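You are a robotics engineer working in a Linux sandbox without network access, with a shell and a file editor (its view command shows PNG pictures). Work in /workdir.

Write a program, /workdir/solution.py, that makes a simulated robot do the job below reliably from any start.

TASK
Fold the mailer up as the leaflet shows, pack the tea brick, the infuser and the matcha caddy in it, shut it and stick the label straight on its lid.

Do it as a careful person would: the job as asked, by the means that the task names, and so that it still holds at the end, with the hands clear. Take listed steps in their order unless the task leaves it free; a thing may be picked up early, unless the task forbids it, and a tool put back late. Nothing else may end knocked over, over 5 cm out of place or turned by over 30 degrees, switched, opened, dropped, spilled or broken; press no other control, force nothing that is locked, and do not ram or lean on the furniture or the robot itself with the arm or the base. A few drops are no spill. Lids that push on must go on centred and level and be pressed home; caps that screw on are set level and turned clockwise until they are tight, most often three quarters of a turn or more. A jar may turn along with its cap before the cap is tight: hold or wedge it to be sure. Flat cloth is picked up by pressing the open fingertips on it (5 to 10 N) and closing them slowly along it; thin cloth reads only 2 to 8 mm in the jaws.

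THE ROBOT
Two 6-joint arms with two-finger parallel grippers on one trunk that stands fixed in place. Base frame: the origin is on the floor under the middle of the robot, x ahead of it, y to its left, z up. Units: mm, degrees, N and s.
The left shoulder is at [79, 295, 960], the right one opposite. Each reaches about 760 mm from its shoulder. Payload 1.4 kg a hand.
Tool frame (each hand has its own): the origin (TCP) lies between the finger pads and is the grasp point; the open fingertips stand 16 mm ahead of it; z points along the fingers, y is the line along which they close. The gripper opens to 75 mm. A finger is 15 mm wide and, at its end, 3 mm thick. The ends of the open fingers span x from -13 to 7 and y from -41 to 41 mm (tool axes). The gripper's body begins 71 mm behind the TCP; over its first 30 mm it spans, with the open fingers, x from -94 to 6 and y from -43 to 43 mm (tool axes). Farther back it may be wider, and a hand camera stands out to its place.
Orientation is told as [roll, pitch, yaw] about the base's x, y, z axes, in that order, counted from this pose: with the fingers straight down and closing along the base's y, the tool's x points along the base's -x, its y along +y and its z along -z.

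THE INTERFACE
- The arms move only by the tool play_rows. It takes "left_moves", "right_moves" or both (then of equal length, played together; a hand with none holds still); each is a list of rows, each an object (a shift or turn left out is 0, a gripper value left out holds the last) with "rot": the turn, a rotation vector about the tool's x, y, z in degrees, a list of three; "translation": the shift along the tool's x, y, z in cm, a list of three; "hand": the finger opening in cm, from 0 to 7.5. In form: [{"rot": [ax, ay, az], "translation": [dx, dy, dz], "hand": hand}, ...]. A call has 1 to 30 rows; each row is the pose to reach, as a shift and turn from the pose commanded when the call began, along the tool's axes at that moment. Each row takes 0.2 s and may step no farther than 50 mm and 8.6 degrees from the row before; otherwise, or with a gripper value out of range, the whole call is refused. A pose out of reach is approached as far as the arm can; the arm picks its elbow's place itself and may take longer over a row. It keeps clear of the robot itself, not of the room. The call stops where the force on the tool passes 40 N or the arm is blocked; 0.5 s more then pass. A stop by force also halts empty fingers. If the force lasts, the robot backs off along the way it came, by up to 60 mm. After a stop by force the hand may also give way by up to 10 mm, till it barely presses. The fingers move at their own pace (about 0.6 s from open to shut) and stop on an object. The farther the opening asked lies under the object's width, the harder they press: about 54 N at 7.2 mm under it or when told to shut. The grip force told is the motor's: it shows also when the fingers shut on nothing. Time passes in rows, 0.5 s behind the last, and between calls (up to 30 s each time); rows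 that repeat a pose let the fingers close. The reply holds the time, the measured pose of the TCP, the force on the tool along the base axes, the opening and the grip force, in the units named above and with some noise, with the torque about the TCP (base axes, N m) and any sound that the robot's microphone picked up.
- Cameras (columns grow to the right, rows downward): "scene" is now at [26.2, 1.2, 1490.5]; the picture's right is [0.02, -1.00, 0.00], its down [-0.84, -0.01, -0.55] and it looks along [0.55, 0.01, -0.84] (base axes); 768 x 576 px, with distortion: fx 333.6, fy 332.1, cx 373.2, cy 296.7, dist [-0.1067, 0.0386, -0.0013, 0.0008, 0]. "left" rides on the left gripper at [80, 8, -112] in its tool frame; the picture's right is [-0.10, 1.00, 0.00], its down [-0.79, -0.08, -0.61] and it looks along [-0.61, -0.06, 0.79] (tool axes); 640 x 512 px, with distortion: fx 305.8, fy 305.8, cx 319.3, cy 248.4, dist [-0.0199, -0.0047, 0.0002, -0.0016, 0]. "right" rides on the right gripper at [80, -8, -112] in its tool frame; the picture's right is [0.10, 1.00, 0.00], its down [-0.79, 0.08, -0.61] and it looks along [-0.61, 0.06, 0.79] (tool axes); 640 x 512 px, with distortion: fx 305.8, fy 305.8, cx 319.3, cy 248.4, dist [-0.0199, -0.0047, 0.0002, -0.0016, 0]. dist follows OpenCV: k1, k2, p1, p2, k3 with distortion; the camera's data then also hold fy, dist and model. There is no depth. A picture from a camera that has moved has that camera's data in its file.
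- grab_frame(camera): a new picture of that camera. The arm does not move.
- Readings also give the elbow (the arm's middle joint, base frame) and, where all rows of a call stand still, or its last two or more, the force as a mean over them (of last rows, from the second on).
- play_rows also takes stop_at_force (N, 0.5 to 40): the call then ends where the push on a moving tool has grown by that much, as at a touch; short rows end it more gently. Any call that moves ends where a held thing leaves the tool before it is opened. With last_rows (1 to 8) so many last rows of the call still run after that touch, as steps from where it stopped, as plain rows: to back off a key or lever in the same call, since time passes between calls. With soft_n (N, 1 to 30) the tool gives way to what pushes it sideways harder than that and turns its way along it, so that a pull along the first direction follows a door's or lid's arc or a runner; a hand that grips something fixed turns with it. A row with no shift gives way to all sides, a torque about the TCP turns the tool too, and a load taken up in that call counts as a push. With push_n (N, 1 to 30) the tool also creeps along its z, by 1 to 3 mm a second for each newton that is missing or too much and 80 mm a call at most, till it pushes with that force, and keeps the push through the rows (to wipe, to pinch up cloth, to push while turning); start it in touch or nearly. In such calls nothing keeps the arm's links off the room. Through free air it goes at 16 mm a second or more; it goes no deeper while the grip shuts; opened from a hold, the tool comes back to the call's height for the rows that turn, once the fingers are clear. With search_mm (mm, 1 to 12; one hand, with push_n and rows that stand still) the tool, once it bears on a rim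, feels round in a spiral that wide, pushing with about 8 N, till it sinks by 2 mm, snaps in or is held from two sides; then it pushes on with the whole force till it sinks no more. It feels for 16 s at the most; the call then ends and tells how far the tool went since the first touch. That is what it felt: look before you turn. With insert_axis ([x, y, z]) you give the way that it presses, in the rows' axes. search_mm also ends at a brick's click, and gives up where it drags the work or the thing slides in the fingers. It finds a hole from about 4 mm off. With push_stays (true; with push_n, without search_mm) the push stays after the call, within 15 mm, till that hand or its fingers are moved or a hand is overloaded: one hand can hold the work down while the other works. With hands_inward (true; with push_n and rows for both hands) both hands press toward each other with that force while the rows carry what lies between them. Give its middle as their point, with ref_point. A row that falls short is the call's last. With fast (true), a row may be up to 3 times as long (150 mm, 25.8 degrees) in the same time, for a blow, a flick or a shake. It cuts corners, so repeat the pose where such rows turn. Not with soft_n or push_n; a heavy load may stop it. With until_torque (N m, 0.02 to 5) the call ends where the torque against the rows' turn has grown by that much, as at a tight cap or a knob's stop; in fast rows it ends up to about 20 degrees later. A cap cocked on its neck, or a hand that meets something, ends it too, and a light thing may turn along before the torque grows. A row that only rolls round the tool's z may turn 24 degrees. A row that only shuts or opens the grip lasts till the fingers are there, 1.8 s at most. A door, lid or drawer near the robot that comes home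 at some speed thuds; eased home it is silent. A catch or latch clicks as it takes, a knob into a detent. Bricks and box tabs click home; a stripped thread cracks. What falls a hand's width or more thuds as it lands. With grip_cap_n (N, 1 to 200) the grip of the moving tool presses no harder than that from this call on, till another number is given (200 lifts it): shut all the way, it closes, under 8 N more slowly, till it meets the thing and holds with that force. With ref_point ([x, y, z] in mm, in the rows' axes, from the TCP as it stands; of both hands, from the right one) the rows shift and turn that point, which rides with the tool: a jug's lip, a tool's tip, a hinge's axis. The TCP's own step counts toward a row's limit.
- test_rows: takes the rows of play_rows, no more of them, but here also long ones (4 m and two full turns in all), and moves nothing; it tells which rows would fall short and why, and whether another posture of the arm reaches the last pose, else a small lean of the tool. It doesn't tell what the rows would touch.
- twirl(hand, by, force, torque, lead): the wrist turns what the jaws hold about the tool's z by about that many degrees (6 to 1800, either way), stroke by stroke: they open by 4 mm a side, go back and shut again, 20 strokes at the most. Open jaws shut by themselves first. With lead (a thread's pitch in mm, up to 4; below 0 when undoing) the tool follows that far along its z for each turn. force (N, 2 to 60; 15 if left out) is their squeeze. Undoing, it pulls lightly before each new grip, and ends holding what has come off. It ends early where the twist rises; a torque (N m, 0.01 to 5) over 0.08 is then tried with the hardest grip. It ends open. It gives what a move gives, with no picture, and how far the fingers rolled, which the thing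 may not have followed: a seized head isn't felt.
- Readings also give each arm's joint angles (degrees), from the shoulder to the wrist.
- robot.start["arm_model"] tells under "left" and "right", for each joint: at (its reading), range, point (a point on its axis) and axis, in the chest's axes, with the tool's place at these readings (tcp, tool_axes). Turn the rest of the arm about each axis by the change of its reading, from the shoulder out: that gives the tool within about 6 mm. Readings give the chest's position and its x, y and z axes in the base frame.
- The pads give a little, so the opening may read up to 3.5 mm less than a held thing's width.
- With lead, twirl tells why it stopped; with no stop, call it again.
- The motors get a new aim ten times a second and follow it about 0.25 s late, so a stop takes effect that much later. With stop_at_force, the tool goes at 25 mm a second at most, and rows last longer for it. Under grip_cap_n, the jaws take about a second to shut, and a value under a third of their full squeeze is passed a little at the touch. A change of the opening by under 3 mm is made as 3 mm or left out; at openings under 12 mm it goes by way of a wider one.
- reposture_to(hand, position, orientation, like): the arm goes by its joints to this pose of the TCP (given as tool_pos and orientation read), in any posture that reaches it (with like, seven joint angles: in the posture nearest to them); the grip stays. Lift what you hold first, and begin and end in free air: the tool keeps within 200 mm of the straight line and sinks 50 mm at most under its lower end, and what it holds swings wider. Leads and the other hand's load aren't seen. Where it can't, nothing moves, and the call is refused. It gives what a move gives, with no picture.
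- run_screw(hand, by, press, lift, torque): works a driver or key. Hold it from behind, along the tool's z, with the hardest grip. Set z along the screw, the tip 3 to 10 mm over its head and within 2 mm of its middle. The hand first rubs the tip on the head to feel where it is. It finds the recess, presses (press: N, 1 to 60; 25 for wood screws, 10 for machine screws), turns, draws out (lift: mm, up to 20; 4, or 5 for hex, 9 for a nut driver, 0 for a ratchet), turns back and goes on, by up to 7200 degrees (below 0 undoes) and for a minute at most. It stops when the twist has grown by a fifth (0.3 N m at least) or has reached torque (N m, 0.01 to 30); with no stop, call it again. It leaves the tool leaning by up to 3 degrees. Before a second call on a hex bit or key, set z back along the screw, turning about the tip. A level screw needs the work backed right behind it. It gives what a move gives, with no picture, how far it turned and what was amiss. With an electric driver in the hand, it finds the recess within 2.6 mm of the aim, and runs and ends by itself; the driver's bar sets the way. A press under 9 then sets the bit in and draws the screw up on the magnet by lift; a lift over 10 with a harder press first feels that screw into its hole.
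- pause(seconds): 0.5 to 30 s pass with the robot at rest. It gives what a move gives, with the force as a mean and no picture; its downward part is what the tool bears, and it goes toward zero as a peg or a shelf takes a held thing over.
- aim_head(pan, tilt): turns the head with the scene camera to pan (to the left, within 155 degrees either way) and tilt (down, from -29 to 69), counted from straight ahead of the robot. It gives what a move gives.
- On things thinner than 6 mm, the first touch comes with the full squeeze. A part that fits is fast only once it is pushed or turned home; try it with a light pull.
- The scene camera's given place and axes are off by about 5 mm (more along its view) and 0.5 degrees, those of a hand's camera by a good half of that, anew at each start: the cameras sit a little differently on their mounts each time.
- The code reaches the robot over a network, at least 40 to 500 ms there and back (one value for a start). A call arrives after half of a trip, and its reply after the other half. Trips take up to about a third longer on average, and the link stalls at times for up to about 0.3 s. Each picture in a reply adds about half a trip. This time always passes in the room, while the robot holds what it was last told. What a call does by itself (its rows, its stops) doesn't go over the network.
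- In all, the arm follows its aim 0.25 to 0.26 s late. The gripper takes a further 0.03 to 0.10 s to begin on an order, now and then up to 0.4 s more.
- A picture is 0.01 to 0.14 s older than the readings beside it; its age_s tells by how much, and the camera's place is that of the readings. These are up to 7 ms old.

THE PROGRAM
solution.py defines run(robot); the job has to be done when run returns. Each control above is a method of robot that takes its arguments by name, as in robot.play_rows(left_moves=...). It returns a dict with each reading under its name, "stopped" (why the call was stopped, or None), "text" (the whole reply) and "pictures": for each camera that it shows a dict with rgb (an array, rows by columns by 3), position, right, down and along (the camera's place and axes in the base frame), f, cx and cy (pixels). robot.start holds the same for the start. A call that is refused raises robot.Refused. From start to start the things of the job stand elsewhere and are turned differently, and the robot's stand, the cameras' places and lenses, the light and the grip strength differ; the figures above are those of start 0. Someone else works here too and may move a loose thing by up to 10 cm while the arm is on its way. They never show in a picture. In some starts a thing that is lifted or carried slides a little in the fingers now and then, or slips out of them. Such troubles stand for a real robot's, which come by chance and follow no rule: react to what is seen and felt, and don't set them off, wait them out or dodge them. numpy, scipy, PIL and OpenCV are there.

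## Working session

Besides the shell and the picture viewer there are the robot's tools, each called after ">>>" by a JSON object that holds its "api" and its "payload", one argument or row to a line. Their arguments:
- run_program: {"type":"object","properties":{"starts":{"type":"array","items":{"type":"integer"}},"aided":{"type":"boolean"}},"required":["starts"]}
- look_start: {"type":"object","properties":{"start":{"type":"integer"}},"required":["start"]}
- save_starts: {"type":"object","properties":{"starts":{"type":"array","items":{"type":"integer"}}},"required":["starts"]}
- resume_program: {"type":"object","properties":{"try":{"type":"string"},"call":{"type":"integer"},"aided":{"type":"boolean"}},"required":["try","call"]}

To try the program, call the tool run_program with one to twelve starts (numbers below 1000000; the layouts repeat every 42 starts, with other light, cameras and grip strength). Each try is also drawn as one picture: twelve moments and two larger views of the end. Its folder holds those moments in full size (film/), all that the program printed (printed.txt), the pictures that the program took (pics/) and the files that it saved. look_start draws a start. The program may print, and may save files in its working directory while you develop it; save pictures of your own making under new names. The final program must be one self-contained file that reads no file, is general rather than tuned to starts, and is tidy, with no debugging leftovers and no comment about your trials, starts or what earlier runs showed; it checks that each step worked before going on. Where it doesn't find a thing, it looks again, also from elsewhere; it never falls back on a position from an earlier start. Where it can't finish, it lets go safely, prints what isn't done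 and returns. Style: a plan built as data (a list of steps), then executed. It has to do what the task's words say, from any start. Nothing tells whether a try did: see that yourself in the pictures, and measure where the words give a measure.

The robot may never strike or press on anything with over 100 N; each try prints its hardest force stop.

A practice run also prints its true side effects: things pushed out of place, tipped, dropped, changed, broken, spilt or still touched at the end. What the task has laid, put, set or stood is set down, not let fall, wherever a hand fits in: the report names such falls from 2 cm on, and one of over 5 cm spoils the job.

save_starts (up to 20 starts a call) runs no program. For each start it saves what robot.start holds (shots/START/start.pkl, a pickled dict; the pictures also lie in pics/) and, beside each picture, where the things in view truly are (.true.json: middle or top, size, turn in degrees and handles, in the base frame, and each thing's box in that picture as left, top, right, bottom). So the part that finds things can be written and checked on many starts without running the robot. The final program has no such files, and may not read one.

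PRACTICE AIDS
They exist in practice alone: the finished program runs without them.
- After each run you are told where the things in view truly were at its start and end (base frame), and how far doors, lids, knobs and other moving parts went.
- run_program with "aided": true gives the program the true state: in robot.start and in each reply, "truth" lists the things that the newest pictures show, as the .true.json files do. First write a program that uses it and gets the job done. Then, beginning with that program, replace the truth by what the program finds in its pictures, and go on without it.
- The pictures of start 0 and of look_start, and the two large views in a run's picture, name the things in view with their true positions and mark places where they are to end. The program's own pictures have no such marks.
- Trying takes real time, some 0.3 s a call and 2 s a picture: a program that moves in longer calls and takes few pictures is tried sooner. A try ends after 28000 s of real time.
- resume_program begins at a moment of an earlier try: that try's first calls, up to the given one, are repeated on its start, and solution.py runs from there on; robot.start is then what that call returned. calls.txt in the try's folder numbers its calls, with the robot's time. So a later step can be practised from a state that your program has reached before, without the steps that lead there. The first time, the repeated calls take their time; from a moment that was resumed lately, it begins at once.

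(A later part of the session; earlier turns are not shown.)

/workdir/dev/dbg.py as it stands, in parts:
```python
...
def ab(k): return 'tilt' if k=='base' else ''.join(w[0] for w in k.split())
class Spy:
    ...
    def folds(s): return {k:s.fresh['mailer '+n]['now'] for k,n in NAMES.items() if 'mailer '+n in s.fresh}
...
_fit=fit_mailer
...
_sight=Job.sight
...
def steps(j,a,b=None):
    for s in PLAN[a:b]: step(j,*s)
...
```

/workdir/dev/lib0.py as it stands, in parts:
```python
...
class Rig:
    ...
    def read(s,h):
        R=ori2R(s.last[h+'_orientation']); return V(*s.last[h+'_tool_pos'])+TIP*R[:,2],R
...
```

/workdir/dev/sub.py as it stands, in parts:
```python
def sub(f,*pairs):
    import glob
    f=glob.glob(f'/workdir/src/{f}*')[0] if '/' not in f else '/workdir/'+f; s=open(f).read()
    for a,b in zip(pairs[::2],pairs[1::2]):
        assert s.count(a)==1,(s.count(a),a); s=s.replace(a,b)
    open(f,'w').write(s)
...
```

```bash
cd /workdir && cat dev/dbg.py dev/e.py dev/mk.sh dev/l dev/s dev/sub.py dev/model.py dev/data.py dev/mont.py
```

```text
import time,pickle,os,sys,traceback,base64
np.set_printoptions(precision=1,suppress=True,linewidth=170)
NAMES={'front':'front wall','back':'back wall','lid':'lid','tuck':'tuck flap',**{f'{s} {a}':f'{s} {b}' for s in HANDS for a,b in (('front ear','front ear'),('back ear','back ear'),('outer','outer wall'),('top','wall top'),('inner','inner wall'),('wing','lid wing'))}}
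def N(v,d=0): return '('+','.join(f'{x:.{d}f}'.replace('-0','0') if round(x,d)==0 else f'{x:.{d}f}' for x in np.ravel(v))+')'
def xyw(b): return N([b[0,3],b[1,3],atan(b[1,0],b[0,0])])
def ab(k): return 'tilt' if k=='base' else ''.join(w[0] for w in k.split())
class Spy:
    def __init__(s,robot,n=0):
        s._r=robot; s.start=robot.start; s.Refused=robot.Refused; s.n=n; s.T={t['name']:t for t in robot.start.get('truth',[])}; s.t0=time.time(); s.all=dict(s.T); s.fresh={}
    def __getattr__(s,name):
        def f(**k):
            try: r=getattr(s._r,name)(**k)
            except s.Refused as e: print('   REFUSED',name,str(e)[:200]); raise
            s.n+=1
            if name=='grab_frame':
                s.T={t['name']:t for t in r.get('truth',[])}; s.all.update(s.T); s.fresh.update(s.T); s.derive()
            else:
                s.fresh={}
                extra=[l[:150] for l in r['text'].split('\n') if not l.startswith(('t:','left_','right_','chest','head','left joints','right joints','stops so far'))]
                if extra: print('   NOTE',s.n,extra)
            return r
        return f
    def box(s):
        m=s.all['mailer']; return on_table(*m['centre'][:2],m['yaw']+90)
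    def derive(s):
        if 'mailer' not in s.all: return
        T=s.fresh; I=inverse(s.box())
        def put(n,v):
            if 'axis' not in T.get('mailer '+n,{}): T['mailer '+n]=s.all['mailer '+n]=dict(now=v)
        for h,sg in SIDE.items():
            for w,k in (('back',1),('front',-1)):
                t=T.get(f'mailer {h} {w} ear')
                if t: a=I[:3,:3]@t['axis']*sg; put(w+' wall',(atan(k*a[2],a[0])+60)%360-60)
            t=T.get(f'mailer {h} lid wing')
            if t:
                a=I[:3,:3]@t['axis']*sg; p=carry(I,t['pivot'])-53*a; put('back wall',atan(p[2]-1.4,p[0]-55.5)); put('lid',(atan(a[2],a[0])+60)%360-60-T['mailer back wall']['now'])
    def folds(s): return {k:s.fresh['mailer '+n]['now'] for k,n in NAMES.items() if 'mailer '+n in s.fresh}
LOOKS=[]; PEEK=[]; LAST={}
_look=Rig.look
def look(g,c):
    p=_look(g,c); H=g.hands.get(c)
    LOOKS.append(dict(n=g.robot.n,cam=c,pose=p.pose,tint=g.tints[c],hand=H and dict(H.__dict__),box=JOB.box,folds=dict(JOB.folds),locked=set(JOB.locked),T=dict(g.robot.fresh),all=dict(g.robot.all),by=where()))
    return p
Rig.look=look
def where():
    st=[x for x in traceback.extract_stack() if x.filename.endswith('solution.py')]; names=[x.name for x in st]
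    return '>'.join(n for n in names[max([i for i,n in enumerate(names) if n in('step','go')],default=0)+1:] if n not in ('where','look','move','spy_move','peek','sight','spy_sight','<listcomp>'))
_fit=fit_mailer
def fit_mailer(*a,**k):
    r=_fit(*a,**k); LAST['fit']=r; return r
_sight=Job.sight
def spy_sight(j,*a,**k):
    try: return _sight(j,*a,**k)
    finally:
        f,u,sh=LAST['fit']; R=j.rig.robot; T=R.folds()
        print(f'  {R.n} sight',N(np.array(sh)*100),xyw(f['box']),'d'+N(gap(f['box'],R.box())[[0,1,5]]) if 'mailer' in R.fresh else '',
              ' '.join(f"{ab(k)}={f[k]:.0f}"+(f"/{T[k]:.0f}" if k in T and abs(T[k]-f[k])>1.5 else '' if k in T else '?') for k in j.folds if k not in j.locked and k in f),
              ' '.join(f'!{ab(k)}={v:.0f}' for k,v in T.items() if abs(v-j.folds.get(k,0))>4 and (k not in j.folds or k in j.locked)))
Job.sight=spy_sight
def keep(j): 
    g=j.rig; pickle.dump(dict(n=g.robot.n,t=g.reply['t'],hands={h:H.__dict__ for h,H in g.hands.items()},all=g.robot.all,rig=dict(tints=g.tints,head_error=g.head_error),job={k:v for k,v in j.__dict__.items() if k not in('rig','hands')}),open(f'state_{g.robot.n}.pkl','wb'))
def peek(j,tag='',cams=('scene','left','right')):
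    I=inverse(j.box); g=j.rig
    for c in cams: g.look(c)
    R=g.robot
    print('    ',R.n,tag,' '.join(f"{h[0]}{N((I@H.pose)[:3,3])}d{N(I[:3,:3]@gap(H.pose,H.goal)[:3])}F{N(I[:3,:3]@H.force)}g{H.opening}" for h,H in g.hands.items() if h in SHOW),
       ' '.join(f'{ab(k)}={v:.0f}' for k,v in R.folds().items() if abs(v-(j.folds[k] if k in j.locked else 0))>3),'box'+N(gap(R.box(),j.box)[[0,1,5]]) if 'mailer' in R.fresh else ''); keep(j)
_move=Rig.move
def spy_move(g,paths,*a,**k):
    _move(g,paths,*a,**k); w=where()
    for key,cams in PEEK:
        if key in w and 'inspect' not in w and 'stand_back' not in w: peek(JOB,w.split('>')[-1],[c for c in cams if c!='hand']+(list(paths)[:1] if 'hand' in cams else [])); break
Rig.move=spy_move
def step(j,title,action,check,*args):
    def step(j,*args):
        keep(j); print(f"[{j.rig.robot.n}] t={j.rig.reply['t']:.0f}",action.__name__,*args[:2]); pickle.dump(LOOKS,open('looks.pkl','wb'))
        try: action(j,*args)
        except Trouble as e:
            print('TROUBLE',j.rig.robot.n,[(x.name,x.line[:60]) for x in traceback.extract_tb(e.__traceback__) if x.name not in ('step','require','move','play','spy_move','spy_play','spy_sight')][-2:]); peek(j,'after'); raise
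    if RETRY: require(carry_out(j,title,step,check,*args),'given up')
    else: step(j,*args); require(check(j,*args),'check')
_seek=seek_thing
def seek_thing(p,name,*a):
    q,s=_seek(p,name,*a); R=JOB.rig.robot; t=R.fresh.get(name); o=''
    if t and 'mailer' in R.all:
        W=JOB.box@inverse(R.box()); o='d'+N(np.r_[(q[:3,3]-carry(W,t['centre']))[:2],((atan(q[1,0],q[0,0])-t['yaw']+(name!='label')*90)%180-90)*bool(THINGS[name][2])])+' at'+N(np.r_[carry(inverse(R.box()),t['centre']),(t.get('yaw',0)-R.all['mailer']['yaw']+45)%90-45,t.get('tilt',0)])
    if 'survey' not in where(): print(f'  {R.n} seek',name,f'{s:.2f}',o)
    return q,s
RETRY=True; SHOW=set(HANDS)
def steps(j,a,b=None):
    for s in PLAN[a:b]: step(j,*s)
def run(robot):
    global JOB
    sys.stdout=open('log.txt','w',1); robot=Spy(robot); g=Rig(robot); JOB=j=Job(g)
    if STATES and g.reply['t']>1:
        S=min((pickle.loads(base64.b64decode(x)) for x in STATES),key=lambda S:abs(S.get('t',g.reply['t'])-g.reply['t'])+sum(np.abs(gap(S['hands'][h]['reading'],g.hands[h].reading)).sum() for h in HANDS)); robot.n+=S['n']; robot.all={**S['all'],**robot.T}
        for h in HANDS: g.hands[h].__dict__.update(S['hands'][h])
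        g.__dict__.update(S['rig']); j.__dict__.update(S['job']); g.take(g.reply)
    try: go(j); keep(j); print(f"[{robot.n}] t={g.reply['t']:.0f} END")
    except Trouble as e: print('STOP',robot.n,e)
    except BaseException: print('\n'.join(l[:160] for l in traceback.format_exc(limit=-3).split('\n') if l.strip(' ~^')))
    pickle.dump(LOOKS,open('looks.pkl','wb'))
def hands(j,tag=''):
    I=inverse(j.box); print('    ',j.rig.robot.n,tag,' '.join(f"{h[0]}{N((I@H.pose)[:3,3])}d{N(I[:3,:3]@gap(H.pose,H.goal)[:3])}P{N(I[:3,:3]@H.push)}F{N(I[:3,:3]@H.force)}g{H.opening}" for h,H in j.hands.items() if h in SHOW))
SPLIT={}
_play=Rig.play
def spy_play(g,rows,options):
    w=where(); n=[v for k,v in SPLIT.items() if k in w and 'stand_back' not in w and 'inspect' not in w]
    if not n: return _play(g,rows,options)
    r=_play(g,{h:s[:n[0]] for h,s in rows.items()},options); (peek(JOB,'',SPLIT['cams']) if 'cams' in SPLIT else hands(JOB)); return r
Rig.play=spy_play
ATTEMPTS=3
def go(j): steps(j,0)
# usage: mk.sh [run/call ...]
cd /workdir; (cat src/*.py; echo "STATES=["; for a in "$@"; do echo "'$(base64 -w0 runs/${a%/*}/state_${a#*/}.pkl)',"; done; echo "]"; cat dev/dbg.py dev/e.py) > solution.py; python3 -m py_compile solution.py
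#!/bin/sh
cd /workdir; n=$(ls runs | tail -1 | cut -d_ -f1); for d in runs/${n}_*; do echo "== $d"; cat $d/log.txt | tail -${1:-200}; done
#!/bin/sh
# short view of the last run: step names, troubles
cd /workdir; n=${1:-$(ls runs | tail -1 | cut -d_ -f1)}; for d in runs/${n}_*; do echo "== $d"; awk '/^\[/{printf "%s%s ", $1, $3} /^(Trouble|STOP|Traceback|[A-Za-z]*Error)/{print ""; sub(/Trouble trying to [^:]*:/,"  !"); print substr($0,1,110)}' $d/log.txt; echo; done
def sub(f,*pairs):
    import glob
    f=glob.glob(f'/workdir/src/{f}*')[0] if '/' not in f else '/workdir/'+f; s=open(f).read()
    for a,b in zip(pairs[::2],pairs[1::2]):
        assert s.count(a)==1,(s.count(a),a); s=s.replace(a,b)
    open(f,'w').write(s)
def func(f,text):
    """replaces the function or method that text defines"""
    import glob,re
    f=glob.glob(f'/workdir/src/{f}*')[0]; s=open(f).read(); text=text.strip('\n'); ind,name=re.match(r'( *)def (\w+)',text).groups()
    m=re.search(rf'^{ind}def {name}\(.*\n(?:(?:{ind} .*)?\n)*',s,re.M); old=m.group(0); tail=len(old)-len(old.rstrip('\n'))
    open(f,'w').write(s[:m.start()]+text+'\n'*tail+s[m.end():])
from scipy.spatial import ConvexHull
import itertools
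def boxpts(x,y,z): return np.array(list(itertools.product(x,y,z)),float)
def cyl(c,ax,r,l0,l1,n=12):
    ax=unit(ax); a=unit(np.cross(ax,(0.3,0.5,0.81))); b=np.cross(ax,a); t=np.arange(n)*360/n
    ring=r*(np.outer(cos(t),a)+np.outer(sin(t),b)); return np.vstack([c+ring+l*ax for l in (l0,l1)])
FING=np.vstack([boxpts((-2,6),(0,2.5),(0,)),boxpts((-13,7),(0,4),(-10,)),boxpts((-76,3),(0,22),(-70,))])
def hand_parts(h,grip):
    s=SIDE[h]
    return dict(fa=FING+(0,grip/2,0),fb=(FING+(0,grip/2,0))*(1,-1,1),
      slide=boxpts((-86,3),(-max(grip/2+22,40),max(grip/2+22,40)),(-72,-84)),body=boxpts((-92,4),(-43,43),(-87,-110)),
      motor=cyl(vec(-44,0,0),Z,31,-110,-212),cam=boxpts((66,96),(8*s-14,8*s+14),(-122,-154)),stalk=np.vstack([boxpts((80,),(8*s-5,8*s+5),(-135,-145)),boxpts((-20,),(-5,5),(-135,-145))]))
def _samples(poly):
    poly=np.array(poly,float); e=along_edges([poly],4)[0]; lo,hi=poly.min(0),poly.max(0)
    G=np.stack(np.meshgrid(np.arange(lo[0]+3,hi[0],7),np.arange(lo[1]+3,hi[1],7)),-1).reshape(-1,2)
    G=G[[cv2.pointPolygonTest(np.float32(poly),tuple(map(float,g)),False)>0 for g in G]]
    P=np.vstack([poly,e,G]); return np.c_[P,np.full(len(P),1.4)]
PSAMP={k:_samples(v[3]) for k,v in PANELS.items()}
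import functools
@functools.lru_cache(None)
def hulls(h,grip):
    out={}
    for k,v in hand_parts(h,grip).items():
        c=ConvexHull(v); E=np.unique(np.round(c.equations,4),axis=0)
        pts=np.vstack([v]+[v[a]+np.outer((0.25,.5,.75),v[b]-v[a]) for s in c.simplices for a,b in ((s[0],s[1]),(s[1],s[2]),(s[0],s[2])) if np.linalg.norm(v[a]-v[b])>35])
        out[k]=(E,np.unique(np.round(pts,1),axis=0))
    return out
def to_hand(h,grip,pose,pts):
    L=carry(inverse(pose),pts); return {k:(L@E[:,:3].T+E[:,3]).max(1).min() for k,(E,_) in hulls(h,round(grip)).items()}
def arm_spheres(h,pose):
    q=arm_angles(h,pose); _,(sh,el,cu,wr,mo)=arm_chain(h,q)
    S=[(cu,48),(wr,33),(wr+0.8*(mo-wr),38),((cu+wr)/2+0.5*(mo-wr),35)]+[(cu+t*(el-cu),38) for t in (.2,.4,.6,.8,1)]
    return np.array([s[0] for s in S]),np.array([s[1] for s in S])
def box_sd(P,lo,hi):
    d=np.maximum(vec(*lo)-P,P-vec(*hi)); return np.linalg.norm(np.maximum(d,0),axis=1)+np.minimum(d.max(1),0)
def clear(h,pose,grip,B,folds=None,other=None,feeder=250):
    """world pose; returns dict of clearances"""
    H=hulls(h,round(grip)); body=carry(pose,np.vstack([p for k,(E,p) in H.items() if k[0]!='f'])); C,r=arm_spheres(h,pose); o={}
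    q=arm_angles(h,pose); m=np.minimum(q-JOINT_LOW,JOINT_HIGH-q); o['J%d'%(m.argmin()+1)]=m.min()
    o['table']=min(body[:,2].min(),(C[:,2]-r).min())-TABLE
    P=np.vstack([body,C[:4]]); R=np.r_[np.zeros(len(body)),r[:4]]
    o['plate']=(box_sd(P,(-200,-400,800),(165,400,862))-R).min()-9
    y=B[1,3]; o['feeder']=(box_sd(P,(260,y-feeder-170,700),(620,y-feeder,817))-R).min()
    o['tray']=(box_sd(P,(220,y+245,700),(660,y+520,770))-R).min()
    if folds is not None:
        for k in PANELS:
            W=carry(B@panel_pose(k,folds),PSAMP[k]); d=to_hand(h,grip,pose,W); d['wrist']=(np.linalg.norm(W[:,None]-C,axis=2)-r).min(); p=min(d,key=d.get); o[k+'/'+p]=d[p]-1.4
    if other is not None:
        op,og=other; oh=OTHER[h]; C2,r2=arm_spheres(oh,op)
        d=[(np.linalg.norm(C[:,None]-C2,axis=2)-r[:,None]-r2).min()]
        for (a,ag,ap),(b,bg,bp,c,rr) in (((h,grip,pose),(oh,og,op,C2,r2)),((oh,og,op),(h,grip,pose,C,r))):
            A=carry(ap,np.vstack([p for E,p in hulls(a,round(ag)).values()]))
            d.append(min(to_hand(b,bg,bp,A).values())); d.append((np.linalg.norm(A[:,None]-c,axis=2)-rr).min())
        o['arm']=min(d)
    return o
def brief(o,lim=10): return ' '.join(f'{k}={v:.0f}' for k,v in sorted(o.items(),key=lambda t:t[1]) if v<lim)
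def world(h,B,pose):
    M=MIRRORS[h]
    return B@M@pose@M
def worst(h,pose,grip,boxes,folds=None,skip=(),feeder=260,other=None):
    w=(99,'')
    for x,y,yaw in boxes:
        B=frame((x,y,TABLE),turn(Z*yaw))
        o=clear(h,world(h,B,pose),grip,B,folds,other and (world(OTHER[h],B,other[0]),other[1]),feeder=feeder); folds=None
        o={k:v for k,v in o.items() if not k.startswith(skip)}
        k=min(o,key=o.get); w=min(w,(round(o[k]),f'{k}@{y}'))
    return w
def touch(pose,grip,name,folds,h='left'):
    d=to_hand(h,grip,pose,carry(panel_pose(name,folds),PSAMP[name])); p=min(d,key=d.get); return d[p]-1.4,p
def sweep(path,name,folds,boxes,holder=None,by=None,n=6):
    """follows a left-hand path in the box frame, pushing one crease along"""
    f=dict(folds); f.setdefault(name,0); last=path[0].after(At(None,0,0))
    for at in path:
        at=at.after(last); w=(99,''); part=''
        for k in range(n):
            p=between(last.pose,at.pose,(k+1)/n)
            while f[name]<185 and (t:=touch(p,at.grip,by or name,f))[0]<0: f[name]+=2; part=t[1]
            if k%2:
                for h in HANDS: w=min(w,(*worst(h,p,at.grip,boxes[h],f if h=='left' else None,skip=((by or name)+'/f',),other=None if holder is None else (holder,0),feeder=250 if h=="left" else 320),h[0]))
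        print(at.pose[:3,3].round(),f[name],part,w); last=at
exec(open('/workdir/dev/all.py').read())
import os,time
from PIL import Image
NAMES={'front':'front wall','back':'back wall','lid':'lid','tuck':'tuck flap',**{f'{s} {a}':f'{s} {b}' for s in HANDS for a,b in (('front ear','front ear'),('back ear','back ear'),('outer','outer wall'),('top','wall top'),('inner','inner wall'),('wing','lid wing'))}}
def spot(x,y,yaw): return frame((x,y,TABLE),turn(Z*yaw))
def pic(f):
    d=json.load(open(f[:-4]+'.json')); d['rgb']=np.array(Image.open(f).convert('RGB')); p=Picture(d); p.file=f; p.cam=f[:-4].split('_')[-1]; return p
def groups(run):
    """yields (call, pictures, box, folds, hands) at each saved state"""
    d=f'/workdir/runs/{run}'; calls={int(l.split()[0]):l.split()[3] for l in open(d+'/calls.txt') if l[0].isdigit()}
    fs=sorted(glob.glob(d+'/pics/*.png'),key=lambda f:int(f.split('/')[-1].split('_')[0])); G=[n for n,c in calls.items() if c=='grab_frame']
    M=dict(zip(G[::-1],fs[::-1]))
    for n in sorted(M):
        if not os.path.exists(f'{d}/state_{n}.pkl'): continue
        S=pickle.load(open(f'{d}/state_{n}.pkl','rb')); A=S['all']; P={}; k=n; H={}
        for h in HANDS: H[h]=Hand.__new__(Hand); H[h].__dict__.update(S['hands'][h])
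        while k in M:
            p=pic(M[k]); k-=1
            if p.cam in H: p.pose=H[p.cam].camera
            P.setdefault(p.cam,p)
        m=A['mailer']
        if m['tilt']<2: yield n,P,spot(*m['centre'][:2],m['yaw']+90),{k:A['mailer '+v]['now'] for k,v in NAMES.items() if 'mailer '+v in A},H
def draw(p,cam,box,folds,name,zoom=1):
    v=p.placed(cam); im=cv2.resize(p.rgb,None,fx=zoom,fy=zoom,interpolation=cv2.INTER_CUBIC)
    for px,c in ((p.outline[0],(0,255,0)),(silhouette(v,panel_poses(box,folds))[1],(255,0,0))):
        px=np.round((px[p.shows(px,1)]+.5)*zoom-.5).astype(int); im[px[:,1],px[:,0]]=c
    Image.fromarray(im).save(name)
def looks(run):
    d=f'/workdir/runs/{run}'; L=pickle.load(open(d+'/looks.pkl','rb'))
    fs=sorted(glob.glob(d+'/pics/*.png'),key=lambda f:int(f.split('/')[-1].split('_')[0]))[-len(L):]
    for l,f in zip(L,fs):
        assert f.endswith(l['cam']+'.png'); l['file']=f
        A=l['all']
        if 'mailer' in A: m=A['mailer']; l['tbox']=spot(*m['centre'][:2],m['yaw']+90); l['tfolds']={k:A['mailer '+v]['now'] for k,v in NAMES.items() if 'mailer '+v in A}
    return L
def lpic(l):
    p=pic(l['file']); p.rgb/=l['tint']; p.pose=l['pose']; return p
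def lhand(l):
    H=Hand.__new__(Hand); H.__dict__.update(l['hand']); return H
import sys
from PIL import Image, ImageDraw
# usage: mont.py cols width [crop=l,t,r,b] files...
cols=int(sys.argv[1]); w=int(sys.argv[2]); fs=sys.argv[3:]; crop=None
if fs[0].startswith('crop='): crop=tuple(map(int,fs[0][5:].split(','))); fs=fs[1:]
ims=[]
for f in fs:
    a=Image.open(f).convert('RGB')
    if a.size==(640,512): a=a.rotate(180).crop((0,100,640,512))
    elif crop: a=a.crop(crop)
    a=a.resize((w,int(a.size[1]*w/a.size[0])),Image.LANCZOS); ImageDraw.Draw(a).text((3,3),f.split('/')[-1][:-4],fill=(255,255,0)); ims.append(a)
h=max(a.size[1] for a in ims)
im=Image.new('RGB',(cols*w,h*((len(ims)+cols-1)//cols)))
for i,a in enumerate(ims): im.paste(a,((i%cols)*w,(i//cols)*h))
im.save('/tmp/a.png')
```

```bash
cd /workdir && for s in 0 9; do echo == $s; awk '/crease_flap right/{p=1} p' runs/089_start$s/log.txt | cut -c1-220; done
```

```text
== 0
[242] t=549 crease_flap right left wing
  246 sight (70,96) (394,29,0) d(11,10,0) l=-11 lw=8? lo=90 ro=90? rw=0 !lt=81 !li=98 !rt=81 !ri=98
  257 sight (69,82,95) (394,29,-1) d(12,9,-1) l=-13 rw=25/61 lw=7 lo=90 ro=90 !lt=81 !li=98 !rt=81 !ri=98
[257] t=583 crease_flap left left wing
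  261 sight (70,99) (395,28,-1) d(12,8,0) l=-12 rw=67/61 lw=7 lo=89? ro=95/90 !lt=81 !li=98 !rt=81 !ri=98
  272 sight (66,97,82) (395,28,-1) d(12,8,0) l=-13 lw=26/61 rw=65/61 lo=88 ro=95/90 !lt=81 !li=98 !rt=81 !ri=98
[272] t=617 crease_flap left tuck
  276 sight (72,99) (395,28,-1) d(12,7,0) l=-12 lw=63/61 rw=69/61 lo=87? ro=94/90 t=-0? !lt=81 !li=98 !rt=81 !ri=98
  286 sight (51,84,83) (395,29,-1) d(12,8,0) l=-18 t=0? lw=63/61 rw=64/61 lo=88/90 ro=91 !lt=81 !li=98 !rt=81 !ri=98
[286] t=649 wings_in
  294 sight (80,86,87) (397,29,-1) d(12,8,0) l=13/10 lw=64 rw=64 t=55? lo=90 ro=90 !lt=81 !li=98 !rt=81 !ri=98
[294] t=669 wings_in
  302 sight (79,87,84) (402,29,-1) d(13,8,0) l=14/11 lw=65/63 rw=64 t=57/58 lo=89 ro=90 !lt=81 !li=98 !rt=81 !ri=98
[302] t=687 wings_in
  310 sight (78,87,85) (407,29,-1) d(12,9,0) l=14/11 lw=65/63 rw=64 t=55/58 lo=89 ro=90 !lt=81 !li=98 !rt=81 !ri=98
STOP 310 given up
== 9
[243] t=459 crease_flap right left wing
  247 sight (63,95) (396,27,0) d(1,1,-1) l=-12 lo=92/90 lw=8 ro=89? rw=0 !lt=80 !li=99 !rt=80 !ri=99
  258 sight (58,87,95) (395,27,1) d(0,0,0) l=-14 rw=27/62 lo=90 lw=7 ro=90 !lt=80 !li=99 !rt=80 !ri=99
[258] t=487 crease_flap left left wing
  262 sight (61,98) (395,25,1) d(0,-2,0) l=-13 rw=69/62 lo=89? lw=7 ro=92/90 !lt=80 !li=99 !rt=80 !ri=99
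  273 sight (58,95,80) (395,26,1) d(0,-1,0) l=-14/-16 lw=25/61 rw=65/62 lo=89 ro=90 !lt=80 !li=99 !rt=80 !ri=99
[273] t=515 crease_flap left tuck
  277 sight (62,95) (395,24,0) d(1,-3,0) l=-13 lw=62 rw=67/62 lo=88? ro=93/90 t=-1? !lt=80 !li=99 !rt=80 !ri=99
  287 sight (45,80,83) (395,26,0) d(1,-1,0) l=-18 t=-1? lw=63/61 rw=64/62 lo=89 ro=90 !lt=80 !li=99 !rt=80 !ri=99
[287] t=542 wings_in
  295 sight (62,60,56) (395,26,0) d(1,-1,0) l=-18/29 lw=63/81 rw=64/81 t=55? lo=90 ro=90 !lt=80 !li=99 !rt=80 !ri=99
[295] t=559 tuck_in
  308 sight (87,82,82) (360,46,-8) d(0,-1,0) l=29/26 t=51? lw=95/75 rw=87/75 lo=89 ro=91/90 
[308] t=583 tuck_in
  321 sight (88,89,86) (378,55,-20) d(1,-1,0) l=23 t=79/84 lw=88/63 rw=72/62 lo=89 ro=90 
[321] t=606 tuck_in
  334 sight (89,86,99) (379,58,-24) d(0,-1,0) l=23 t=89? lw=94/62 rw=56/62 lo=90 ro=90 !lt=86
STOP 334 given up
```

```bash
cd /workdir && ls /tmp/src_073 /tmp/old_job.py; grep -n "def wings_in" -A45 /tmp/src_073/*.py | cut -d- -f3- | cut -c1-200 | head -90
```

```text
/tmp/old_job.py

/tmp/src_073:
aa_geom.py
ab_card.py
b_camera.py
bb_fit.py
bc_things.py
c_rig.py
e_job.py
/tmp/src_073/e_job.py:313:    def wings_in(self):
        """On each side one finger holds a wing in, while the other presses the lid down by its tuck flap."""
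        def span(lid, wing, tuck=64, off=0, **more):
            folds = {"back": 89, "lid": lid, "left wing": wing, "tuck": tuck}
            low = carry(panel_pose("left wing", folds), (185, 113, -1))
            high = carry(panel_pose("tuck", folds), (243, 45, 0))
            line = unit(low - high)
            across = unit(np.cross(line, lean(-3, 50, 0)[:, 2]))
            axes = np.column_stack([across, line, np.cross(across, line)])
            return to(high + off * Y - min(off, 14) * panel_pose("tuck", folds)[:3, 2], axes, -28, grip=56, push=(0, 0, 0) if off else (0, -2.5, -1), **more)

        lid = self.folds["lid"]
        for path in ([span(lid, 90, off=70, speed=220), span(lid, 90, off=24, speed=150), span(lid + 8, 106, 61)],
                     [span(10, 110)], [span(25, 110, 66)], [span(42, 108, 68)], [span(58, 104, 70), At(rows=15)]):
            self.move("left", path, path, speed=50)
            self.peek('in', ('left', 'right'))
        path = [span(56, 90, off=70)]
        self.move("left", path, path, speed=100)

    def tuck_in(self, hand):
        def flap(lid, tuck, off=0, **more):
            def point(lid, tuck):
                return carry(panel_pose("tuck", {"back": 90, "lid": lid, "tuck": tuck}), (242, -35, -1 - off))

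            levers = np.degrees([point(lid + 1, tuck), point(lid, tuck + 1)] - point(lid, tuck))
            force = np.linalg.pinv(levers) @ (4 * (lid - 25), 2.2 * (tuck - 60))
            return to(point(lid, tuck), lean(-35, 25, 90), -15, grip=30, push=0 if off else force, **more)

        holder, axes = OTHER[hand], lean(-3, 50, 0)
        self.move(holder, [to((80, 140, 90), axes, grip=0, speed=220), to((72, 25, 20), axes), to((62, 22, 0), axes, speed=30), At(push=-12 * Z)])
        lid, tuck = self.folds["lid"], self.folds["tuck"]
        self.move(hand, [flap(lid, tuck, off=50, speed=220), flap(lid, tuck, off=2)], speed=40)
        self.peek('flap',('left','right'))
        for rows in (((42, 68), (47, 100), (52, 115)), ((62, 115),), ((75, 108),)):
            self.braced(hand, [flap(*row) for row in rows], speed=40)
            self.note(rows, flap(*rows[-1]).push)
            self.peek('flap',('left','right'))
        self.braced(hand, [At(push=0, rows=2)])
        self.move(hand, [At(grip=45)])
        self.move(hand, [self.shifted(hand, (-25, 15, 35))])
        self.peek('free')
        self.move(holder, [At(push=0, rows=3), to((72, 25, 20), axes), to((80, 140, 90), axes)])
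        axes = lean(-10, 25, 90)
        self.move(hand, [to((-30, 0, 140), axes, grip=0), to((-22, 0, 90), axes), to((-30, 0, 57), axes, push=-3 * Z, speed=40), At(push=-8 * Z), At(rows=20)])
        self.peek('pressed')
        self.move(hand, [At(push=0, rows=2), to((-42, 30, 110), axes)])
```

```bash
cd /workdir && ls runs/089_start0/pics | tail -16; ls runs/089_start0/film; python3 dev/mont.py 3 600 $(ls runs/089_start0/pics/* | tail -12 | head -6)
```

```text
323_left.json
323_left.png
324_right.json
324_right.png
330_scene.json
330_scene.png
331_left.json
331_left.png
332_right.json
332_right.png
338_scene.json
338_scene.png
339_left.json
339_left.png
340_right.json
340_right.png
00_0s.png
01_34s.png
02_86s.png
03_138s.png
04_206s.png
05_362s.png
06_429s.png
07_498s.png
08_537s.png
09_583s.png
10_688s.png
11_708s.pngTraceback (most recent call last):
  File "/workdir/dev/mont.py", line 8, in <module>
    a=Image.open(f).convert('RGB')
      ~~~~~~~~~~^^^
    raise UnidentifiedImageError(msg)
PIL.UnidentifiedImageError: cannot identify image file 'runs/089_start0/pics/330_scene.json'
```

View /tmp/a.png

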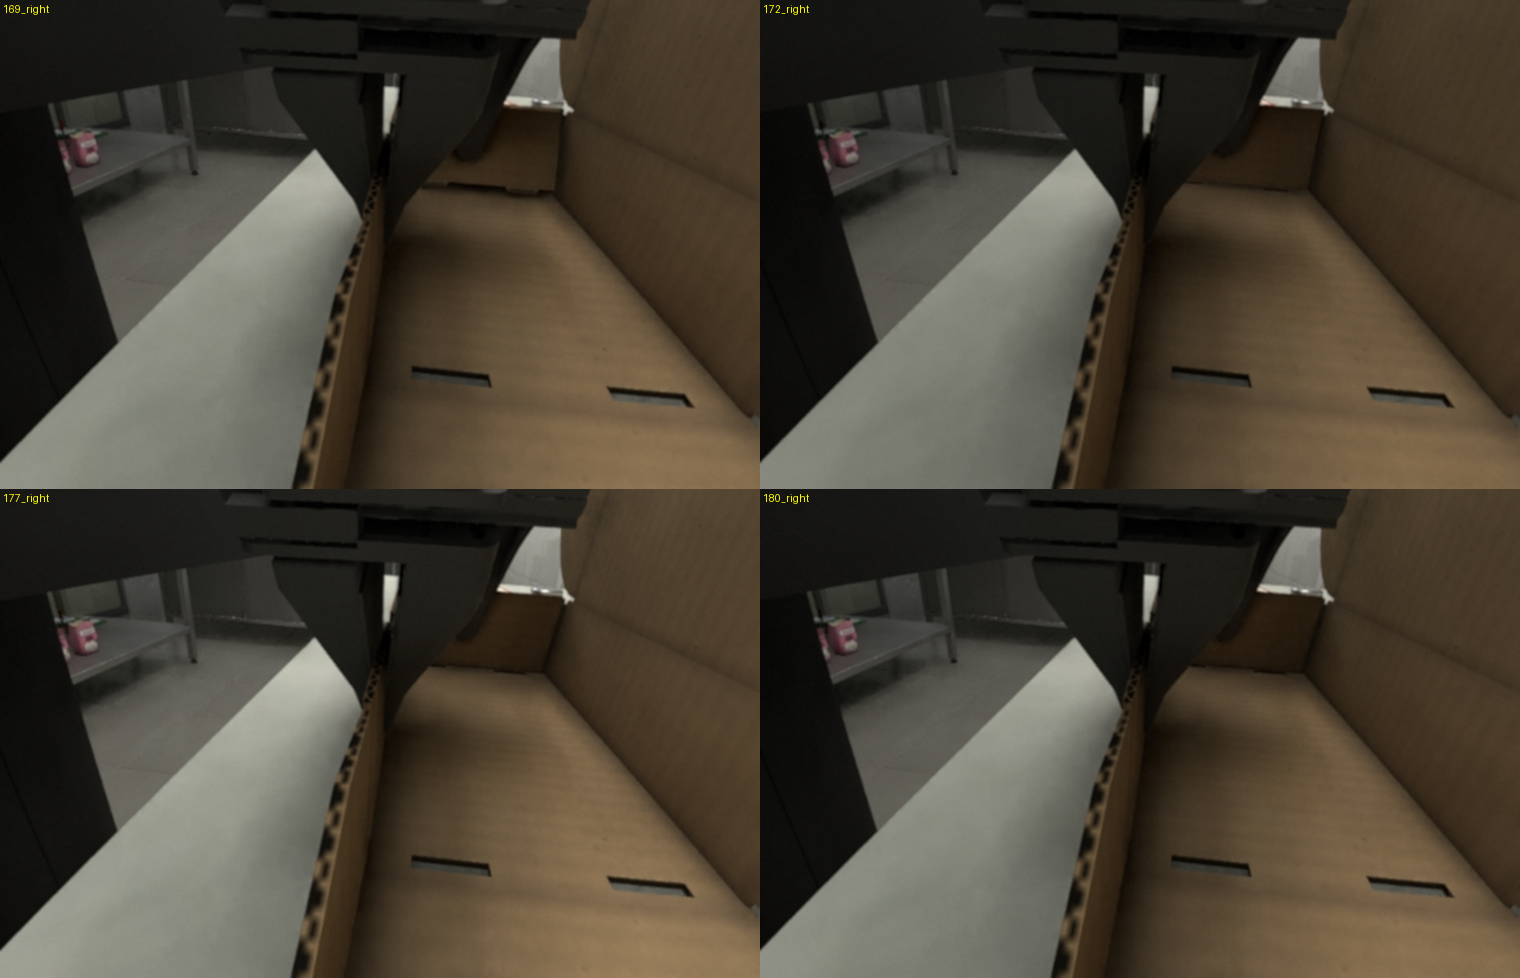

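```bash
cd /workdir && python3 dev/mont.py 3 600 crop=200,100,560,420 $(ls runs/089_start0/pics/*.png | tail -12 | head -6); python3 - <<'E'
exec(open('/workdir/dev/sub.py').read())
sub('dev/dbg.py',"""    r=_fit(*a,**k); LAST['fit']=r; return r""","""    r=_fit(*a,**k); LAST.setdefault('fits',[]).append(r); return r""",
"""    try: return _sight(j,*a,**k)
    finally:
        f,u,sh=LAST['fit'];""","""    LAST['fits']=[]
    try: return _sight(j,*a,**k)
    finally:
        f,u,sh=max(LAST['fits'],key=lambda r:(r[0]['box'] is j.box,r[0]['support']));""",
"""and (k not in j.folds or k in j.locked)))""","""and (k not in j.folds or (k in j.locked and abs(v-j.folds[k])>12))))""",
"""if abs(v-(j.folds[k] if k in j.locked else 0))>3)""","""if (abs(v-j.folds[k])>12 if k in j.locked or (k.endswith('outer') and k.replace('outer','inner') in j.locked) else abs(v)>3))""")
E
grep -n "in$\| in " runs/07*_start1/log.txt runs/06*_start1/log.txt runs/0[67]*_start1/printed.txt 2>/dev/null | cut -c1-230 | tail -22
```

```text
runs/072_start1/log.txt:11:  File "solution.py", line 596, in move
runs/072_start1/log.txt:12:    played, short = self.play({name: some[done:done + 30] for name, some in rows.items()}, options)
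runs/072_start1/log.txt:14:  File "solution.py", line 603, in play
runs/072_start1/log.txt:15:    states = {name: list(self.hands[name].follow(some)) for name, some in rows.items()}
runs/072_start1/log.txt:17:  File "solution.py", line 515, in follow
runs/060_start1/log.txt:2:286 in b=90 l=-13 t=60 lbe=90 lt=82 li=97 lw=75 rbe=90 rt=81 ri=98 rw=80 (389, 31, 741, 3, 0)
runs/060_start1/log.txt:4:289 in b=91 l=8 t=63 lbe=90 lt=82 li=97 lw=77 rbe=90 rt=81 ri=98 rw=83 (388, 31, 741, 3, 0)
runs/060_start1/log.txt:6:292 in b=90 l=23 t=64 lo=90 lt=82 li=97 lw=78 ro=90 rt=81 ri=98 rw=82 (388, 31, 741, 3, 0)
runs/060_start1/log.txt:8:295 in b=91 l=30 t=83 lo=90 lt=85 li=95 lw=82 ro=90 rt=81 ri=98 rw=88 (388, 31, 741, 3, 0)
runs/060_start1/log.txt:10:298 in f=89 b=91 l=38 t=96 lfe=90 lt=93 li=86 lw=89 rfe=90 ro=90 rt=81 ri=98 rw=97 (389, 27, 741, 3, 0)
runs/061_start1/log.txt:2:286 in b=90 l=-12 t=60 lbe=90 lt=82 li=97 lw=95 rbe=90 rt=81 ri=98 rw=96 (388, 31, 741, 3, 0)
runs/061_start1/log.txt:4:289 in b=91 l=8 t=60 lbe=90 lo=90 lt=82 li=97 lw=94 rt=81 ri=98 rw=96 (388, 31, 741, 3, 0)
runs/061_start1/log.txt:6:292 in b=91 l=23 t=60 lo=90 lt=82 li=97 lw=93 ro=90 rt=81 ri=98 rw=101 (388, 31, 741, 3, 0)
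runs/061_start1/log.txt:8:295 in f=89 b=91 l=42 t=64 lfe=90 lt=82 li=97 lw=98 rfe=90 rt=81 ri=98 rw=101 (388, 31, 741, 3, 0)
runs/061_start1/log.txt:10:298 in f=89 b=91 l=60 t=64 lfe=90 lo=90 lt=82 li=97 lw=97 rfe=90 rt=81 ri=98 rw=99 (388, 31, 741, 3, 0)
runs/067_start1/log.txt:21:   NOTE 324 ['stopped in row 4 (left hand): the held thing left the tool; the commanded pose is now the measured one']
runs/067_start1/log.txt:23:  File "solution.py", line 683, in move
runs/067_start1/log.txt:24:    self.rig.move({name: [self.placed(name, at) for at in some] for name, some in paths.items()}, **options)
runs/067_start1/log.txt:26:  File "solution.py", line 596, in move
runs/067_start1/log.txt:27:    played, short = self.play({name: some[done:done + 30] for name, some in rows.items()}, options)
runs/067_start1/log.txt:29:  File "solution.py", line 621, in play
runs/067_start1/log.txt:31:<run_path>.Trouble: stopped in row 4 (left hand): the held thing left the tool; the commanded pose is now the measured one
```

View /tmp/a.png

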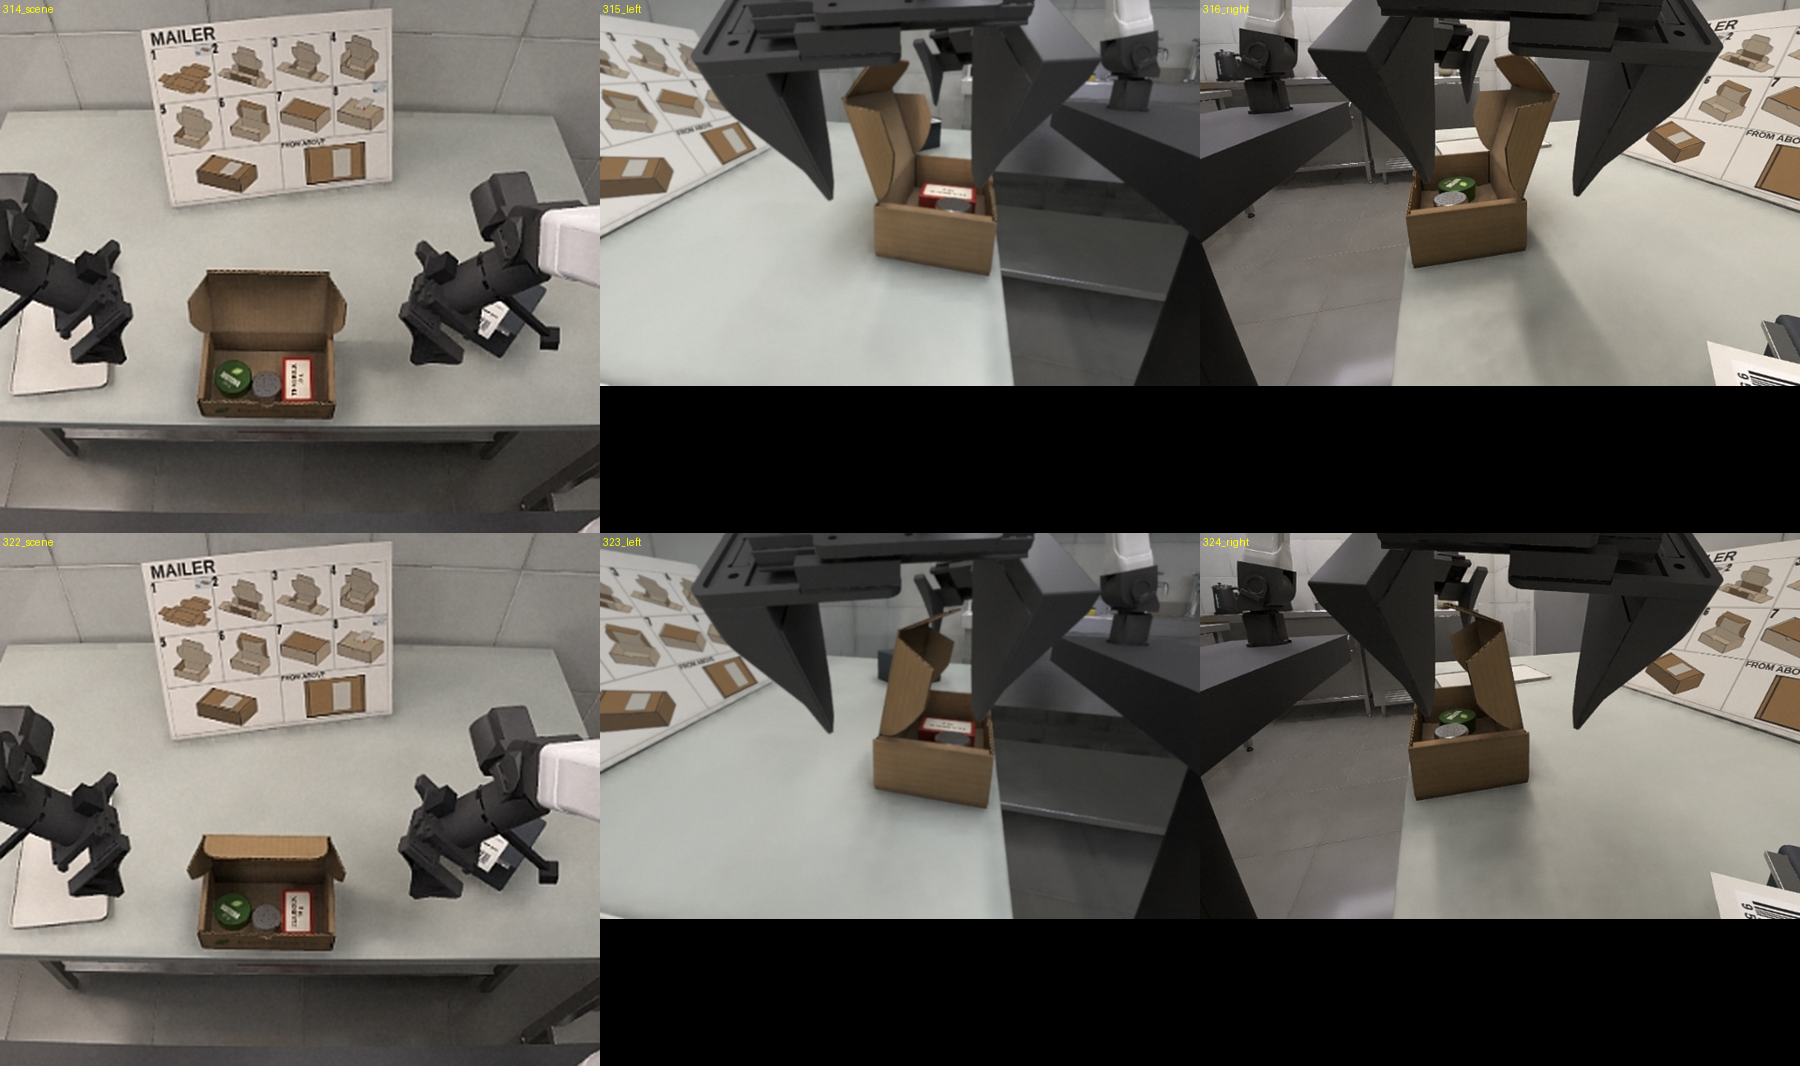

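```bash
cd /workdir && cat > dev/e.py <<'E'
RETRY=False
SPLIT={'wings_in':4,'cams':('left','right')}
def go(j):
    print({ab(k):round(v) for k,v in j.folds.items() if k not in j.locked})
    steps(j,18,19)
E
sh dev/mk.sh 089_start0/286 089_start9/287 089_start14/270 089_start3/292 089_start5/272
```

```text
(no output)
```

>>> {"api": "resume_program", "payload": {
  "try": "089_start0",
  "call": 286,
  "aided": true
}}

```text
start 0: the program ran to its end; ended at 693 s after 46 calls; force stops 0; side effects: none; picture: runs/090_start0/film.png
truly, at the start (base frame, mm): mailer middle [475.0, 54.0, 741.0], turned -97.0 degrees; tea brick middle [488.0, 349.0, 755.0], turned -79.0 degrees; mailer inside top [479.0, 53.0, 743.0], turned -97.0 degrees; infuser middle [569.0, 364.0, 757.0], turned -83.0 degrees; matcha caddy middle [407.0, 348.0, 757.0], turned -83.0 degrees; label middle [472.0, -301.0, 815.0], turned -129.0 degrees; mailer right front ear middle [380.0, -50.0, 741.0], turned to -0.0 degrees (shut 90.0, open 0.0); mailer front wall middle [393.0, 63.0, 741.0], turned to 0.0 degrees (shut 90.0, open 0.0); mailer left front ear middle [407.0, 177.0, 741.0], turned to -0.0 degrees (shut 90.0, open 0.0); mailer right outer wall middle [460.0, -67.0, 741.0], turned to -0.0 degrees (shut 90.0, open 0.0); mailer right wall top middle [457.0, -97.0, 741.0], turned to 0.0 degrees (shut 90.0, open 0.0); mailer right inner wall middle [453.0, -127.0, 741.0], turned to 0.0 degrees (shut 90.0, open 0.0); mailer left wall top middle [493.0, 204.0, 741.0], turned to 0.0 degrees (shut 90.0, open 0.0); mailer left inner wall middle [496.0, 234.0, 741.0], turned to 0.0 degrees (shut 90.0, open 0.0); mailer left outer wall middle [489.0, 174.0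, 741.0], turned to -0.0 degrees (shut 90.0, open 0.0); order tray middle [492.0, 354.0, 744.0], turned -83.0 degrees
truly, at the end (base frame, mm): mailer middle [384.0, 20.0, 741.0], turned -91.0 degrees; tea brick middle [381.0, -23.0, 752.0], turned 1.0 degrees; mailer inside top [388.0, 20.0, 743.0], turned -91.0 degrees; infuser middle [370.0, 22.0, 754.0], turned 176.0 degrees; matcha caddy middle [383.0, 72.0, 754.0], turned -124.0 degrees; label middle [472.0, -301.0, 815.0], turned -129.0 degrees; mailer right lid wing middle [411.0, -71.0, 848.0], turned to 63.0 degrees (shut 90.0, open 0.0); mailer left lid wing middle [413.0, 111.0, 848.0], turned to 63.1 degrees (shut 90.0, open 0.0); mailer left wall top middle [386.0, 111.0, 797.0], turned to 80.9 degrees (shut 90.0, open 0.0); mailer right wall top middle [383.0, -70.0, 797.0], turned to 81.0 degrees (shut 90.0, open 0.0); mailer right outer wall middle [383.0, -73.0, 769.0], turned to 89.6 degrees (shut 90.0, open 0.0); mailer left outer wall middle [386.0, 114.0, 769.0], turned to 89.6 degrees (shut 90.0, open 0.0); mailer right inner wall middle [383.0, -66.0, 771.0], turned to 98.2 degrees (shut 90.0, open 0.0); mailer left inner wall middle [385.0, 107.0, 771.0], turned to 98.2 degrees (shut 90.0, open 0.0); mailer right front ear middle [352.0, -69.0, 768.0], turned to 89.5 degrees (shut 90.0, open 0.0); label feeder middle [503.0, -326.0, 777.0], turned -129.0 degrees
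truly, parts that move: mailer right front ear turns from 90 (shut) to 0 (open) degrees: -0 at the start, -9.2 to 152.5 on the way, 89.5 at the end; mailer front wall turns from 90 (shut) to 0 (open) degrees: 0 at the start, 0 to 139.3 on the way, 89.4 at the end; mailer left front ear turns from 90 (shut) to 0 (open) degrees: -0 at the start, -9.2 to 154.5 on the way, 89.5 at the end; mailer right outer wall turns from 90 (shut) to 0 (open) degrees: -0 at the start, -0.1 to 90.4 on the way, 89.6 at the end; mailer right wall top turns from 90 (shut) to 0 (open) degrees: 0 at the start, 0 to 98.3 on the way, 81 at the end; mailer right inner wall turns from 90 (shut) to 0 (open) degrees: 0 at the start, 0 to 107 on the way, 98.2 at the end; mailer left wall top turns from 90 (shut) to 0 (open) degrees: 0 at the start, 0 to 98.2 on the way, 80.9 at the end; mailer left inner wall turns from 90 (shut) to 0 (open) degrees: 0 at the start, 0 to 106.6 on the way, 98.2 at the end
```

```bash
cd /workdir; dev/l
```

```text
== runs/090_start0
{'l': -18, 't': 56, 'lw': 64, 'rw': 63, 'lo': 88, 'ro': 90}
[286] t=650 wings_in
     289  l(23,179,137)d(-1,0,-1)F(-2,0,-1)g55.9 r(27,-181,136)d(-2,0,-2)F(-2,1,1)g55.6 l=-18 lw=61 rw=61 box(-11,-8,0)
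     292  l(43,160,149)d(-2,-1,-1)F(-6,0,-1)g55.9 r(45,-162,148)d(-2,0,-2)F(-1,1,1)g55.6 l=-18 lw=61 rw=61 box(-11,-8,0)
     295  l(63,143,160)d(-2,0,-2)F(-5,-1,0)g55.9 r(64,-144,160)d(-2,0,-2)F(-8,1,-1)g55.6 l=-18 t=58 lw=61 rw=61 box(-11,-8,0)
     298  l(76,88,166)d(0,0,-1)F(4,0,-1)g55.9 r(73,-90,166)d(-2,-2,-2)F(-6,-1,1)g55.6 l=-18 t=58 lw=61 rw=61 box(-11,-8,0)
     301  l(53,61,158)d(1,-1,0)F(8,2,0)g55.9 r(52,-64,157)d(0,-2,-1)F(6,-1,0)g55.6 l=-9 t=58 lw=102 rw=98 box(-12,-9,0)
     304  l(19,61,150)d(2,0,2)F(5,3,0)g55.9 r(19,-63,149)d(1,-2,1)F(5,-2,1)g55.6 l=9 t=59 lw=102 rw=100 box(-12,-9,0)
     307  l(-4,61,137)d(1,0,3)F(5,3,1)g55.9 r(-4,-63,136)d(0,-2,2)F(5,-3,1)g55.6 l=23 t=62 lw=106 rw=103 box(-12,-9,0)
     310  l(-31,58,107)d(-3,-4,3)F(5,1,-1)g55.9 r(-32,-59,107)d(-3,3,3)F(5,-1,-1)g55.6 l=27 t=92 lw=104 rw=103 box(-11,-9,0)
     313  l(-39,58,91)d(-2,-4,4)F(3,0,0)g55.9 r(-39,-58,91)d(-2,4,4)F(3,0,0)g55.6 l=21 lw=95 rw=95 box(-10,-9,0)
     316  l(-38,57,91)d(-2,-4,4)F(4,1,0)g55.9 r(-38,-58,91)d(-2,4,4)F(4,0,0)g55.6 l=12 lw=89 rw=89 box(-10,-9,0)
     319  l(-39,57,91)d(-2,-4,4)F(4,1,0)g55.9 r(-39,-58,91)d(-2,4,4)F(3,0,0)g55.6 l=11 lw=88 rw=88 box(-10,-9,0)
     322  l(-39,57,91)d(-2,-4,4)F(2,0,-1)g55.9 r(-39,-58,91)d(-2,4,4)F(3,0,0)g55.6 l=12 lw=88 rw=88 box(-10,-9,0)
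     325  l(-39,57,91)d(-2,-4,4)F(4,0,0)g55.9 r(-39,-58,91)d(-2,4,4)F(3,-1,0)g55.6 l=11 lw=88 rw=88 box(-10,-9,0)
     328  l(-45,130,107)d(-1,-2,1)F(-1,-1,-4)g55.9 r(-45,-131,104)d(-1,1,-1)F(3,1,0)g55.6 l=10 lw=63 rw=63 box(-10,-9,0)
  332 sight (82,86,88) (396,29,-1) d(12,9,0) l=12/10 lw=67/63 rw=66/63 t=56? lo=90 ro=89 
STOP 332 check
```

```bash
cd /workdir && ls runs/090_start0/pics/*.png | tr '\n' ' ' | sed 's/runs.090_start0.pics.//g'; python3 dev/mont.py 3 620 $(ls runs/090_start0/pics/*left.png | tail -12 | head -6)
```

```text
332_right.png 334_left.png 335_right.png 337_left.png 338_right.png 340_left.png 341_right.png 343_left.png 344_right.png 346_left.png 347_right.png 349_left.png 350_right.png 352_left.png 353_right.png 356_left.png 357_right.png 359_left.png 360_right.png 362_left.png 363_right.png 365_left.png 366_right.png 368_left.png 369_right.png 371_left.png 372_right.png 374_left.png 375_right.png 377_scene.png 378_left.png 379_right.png 
```

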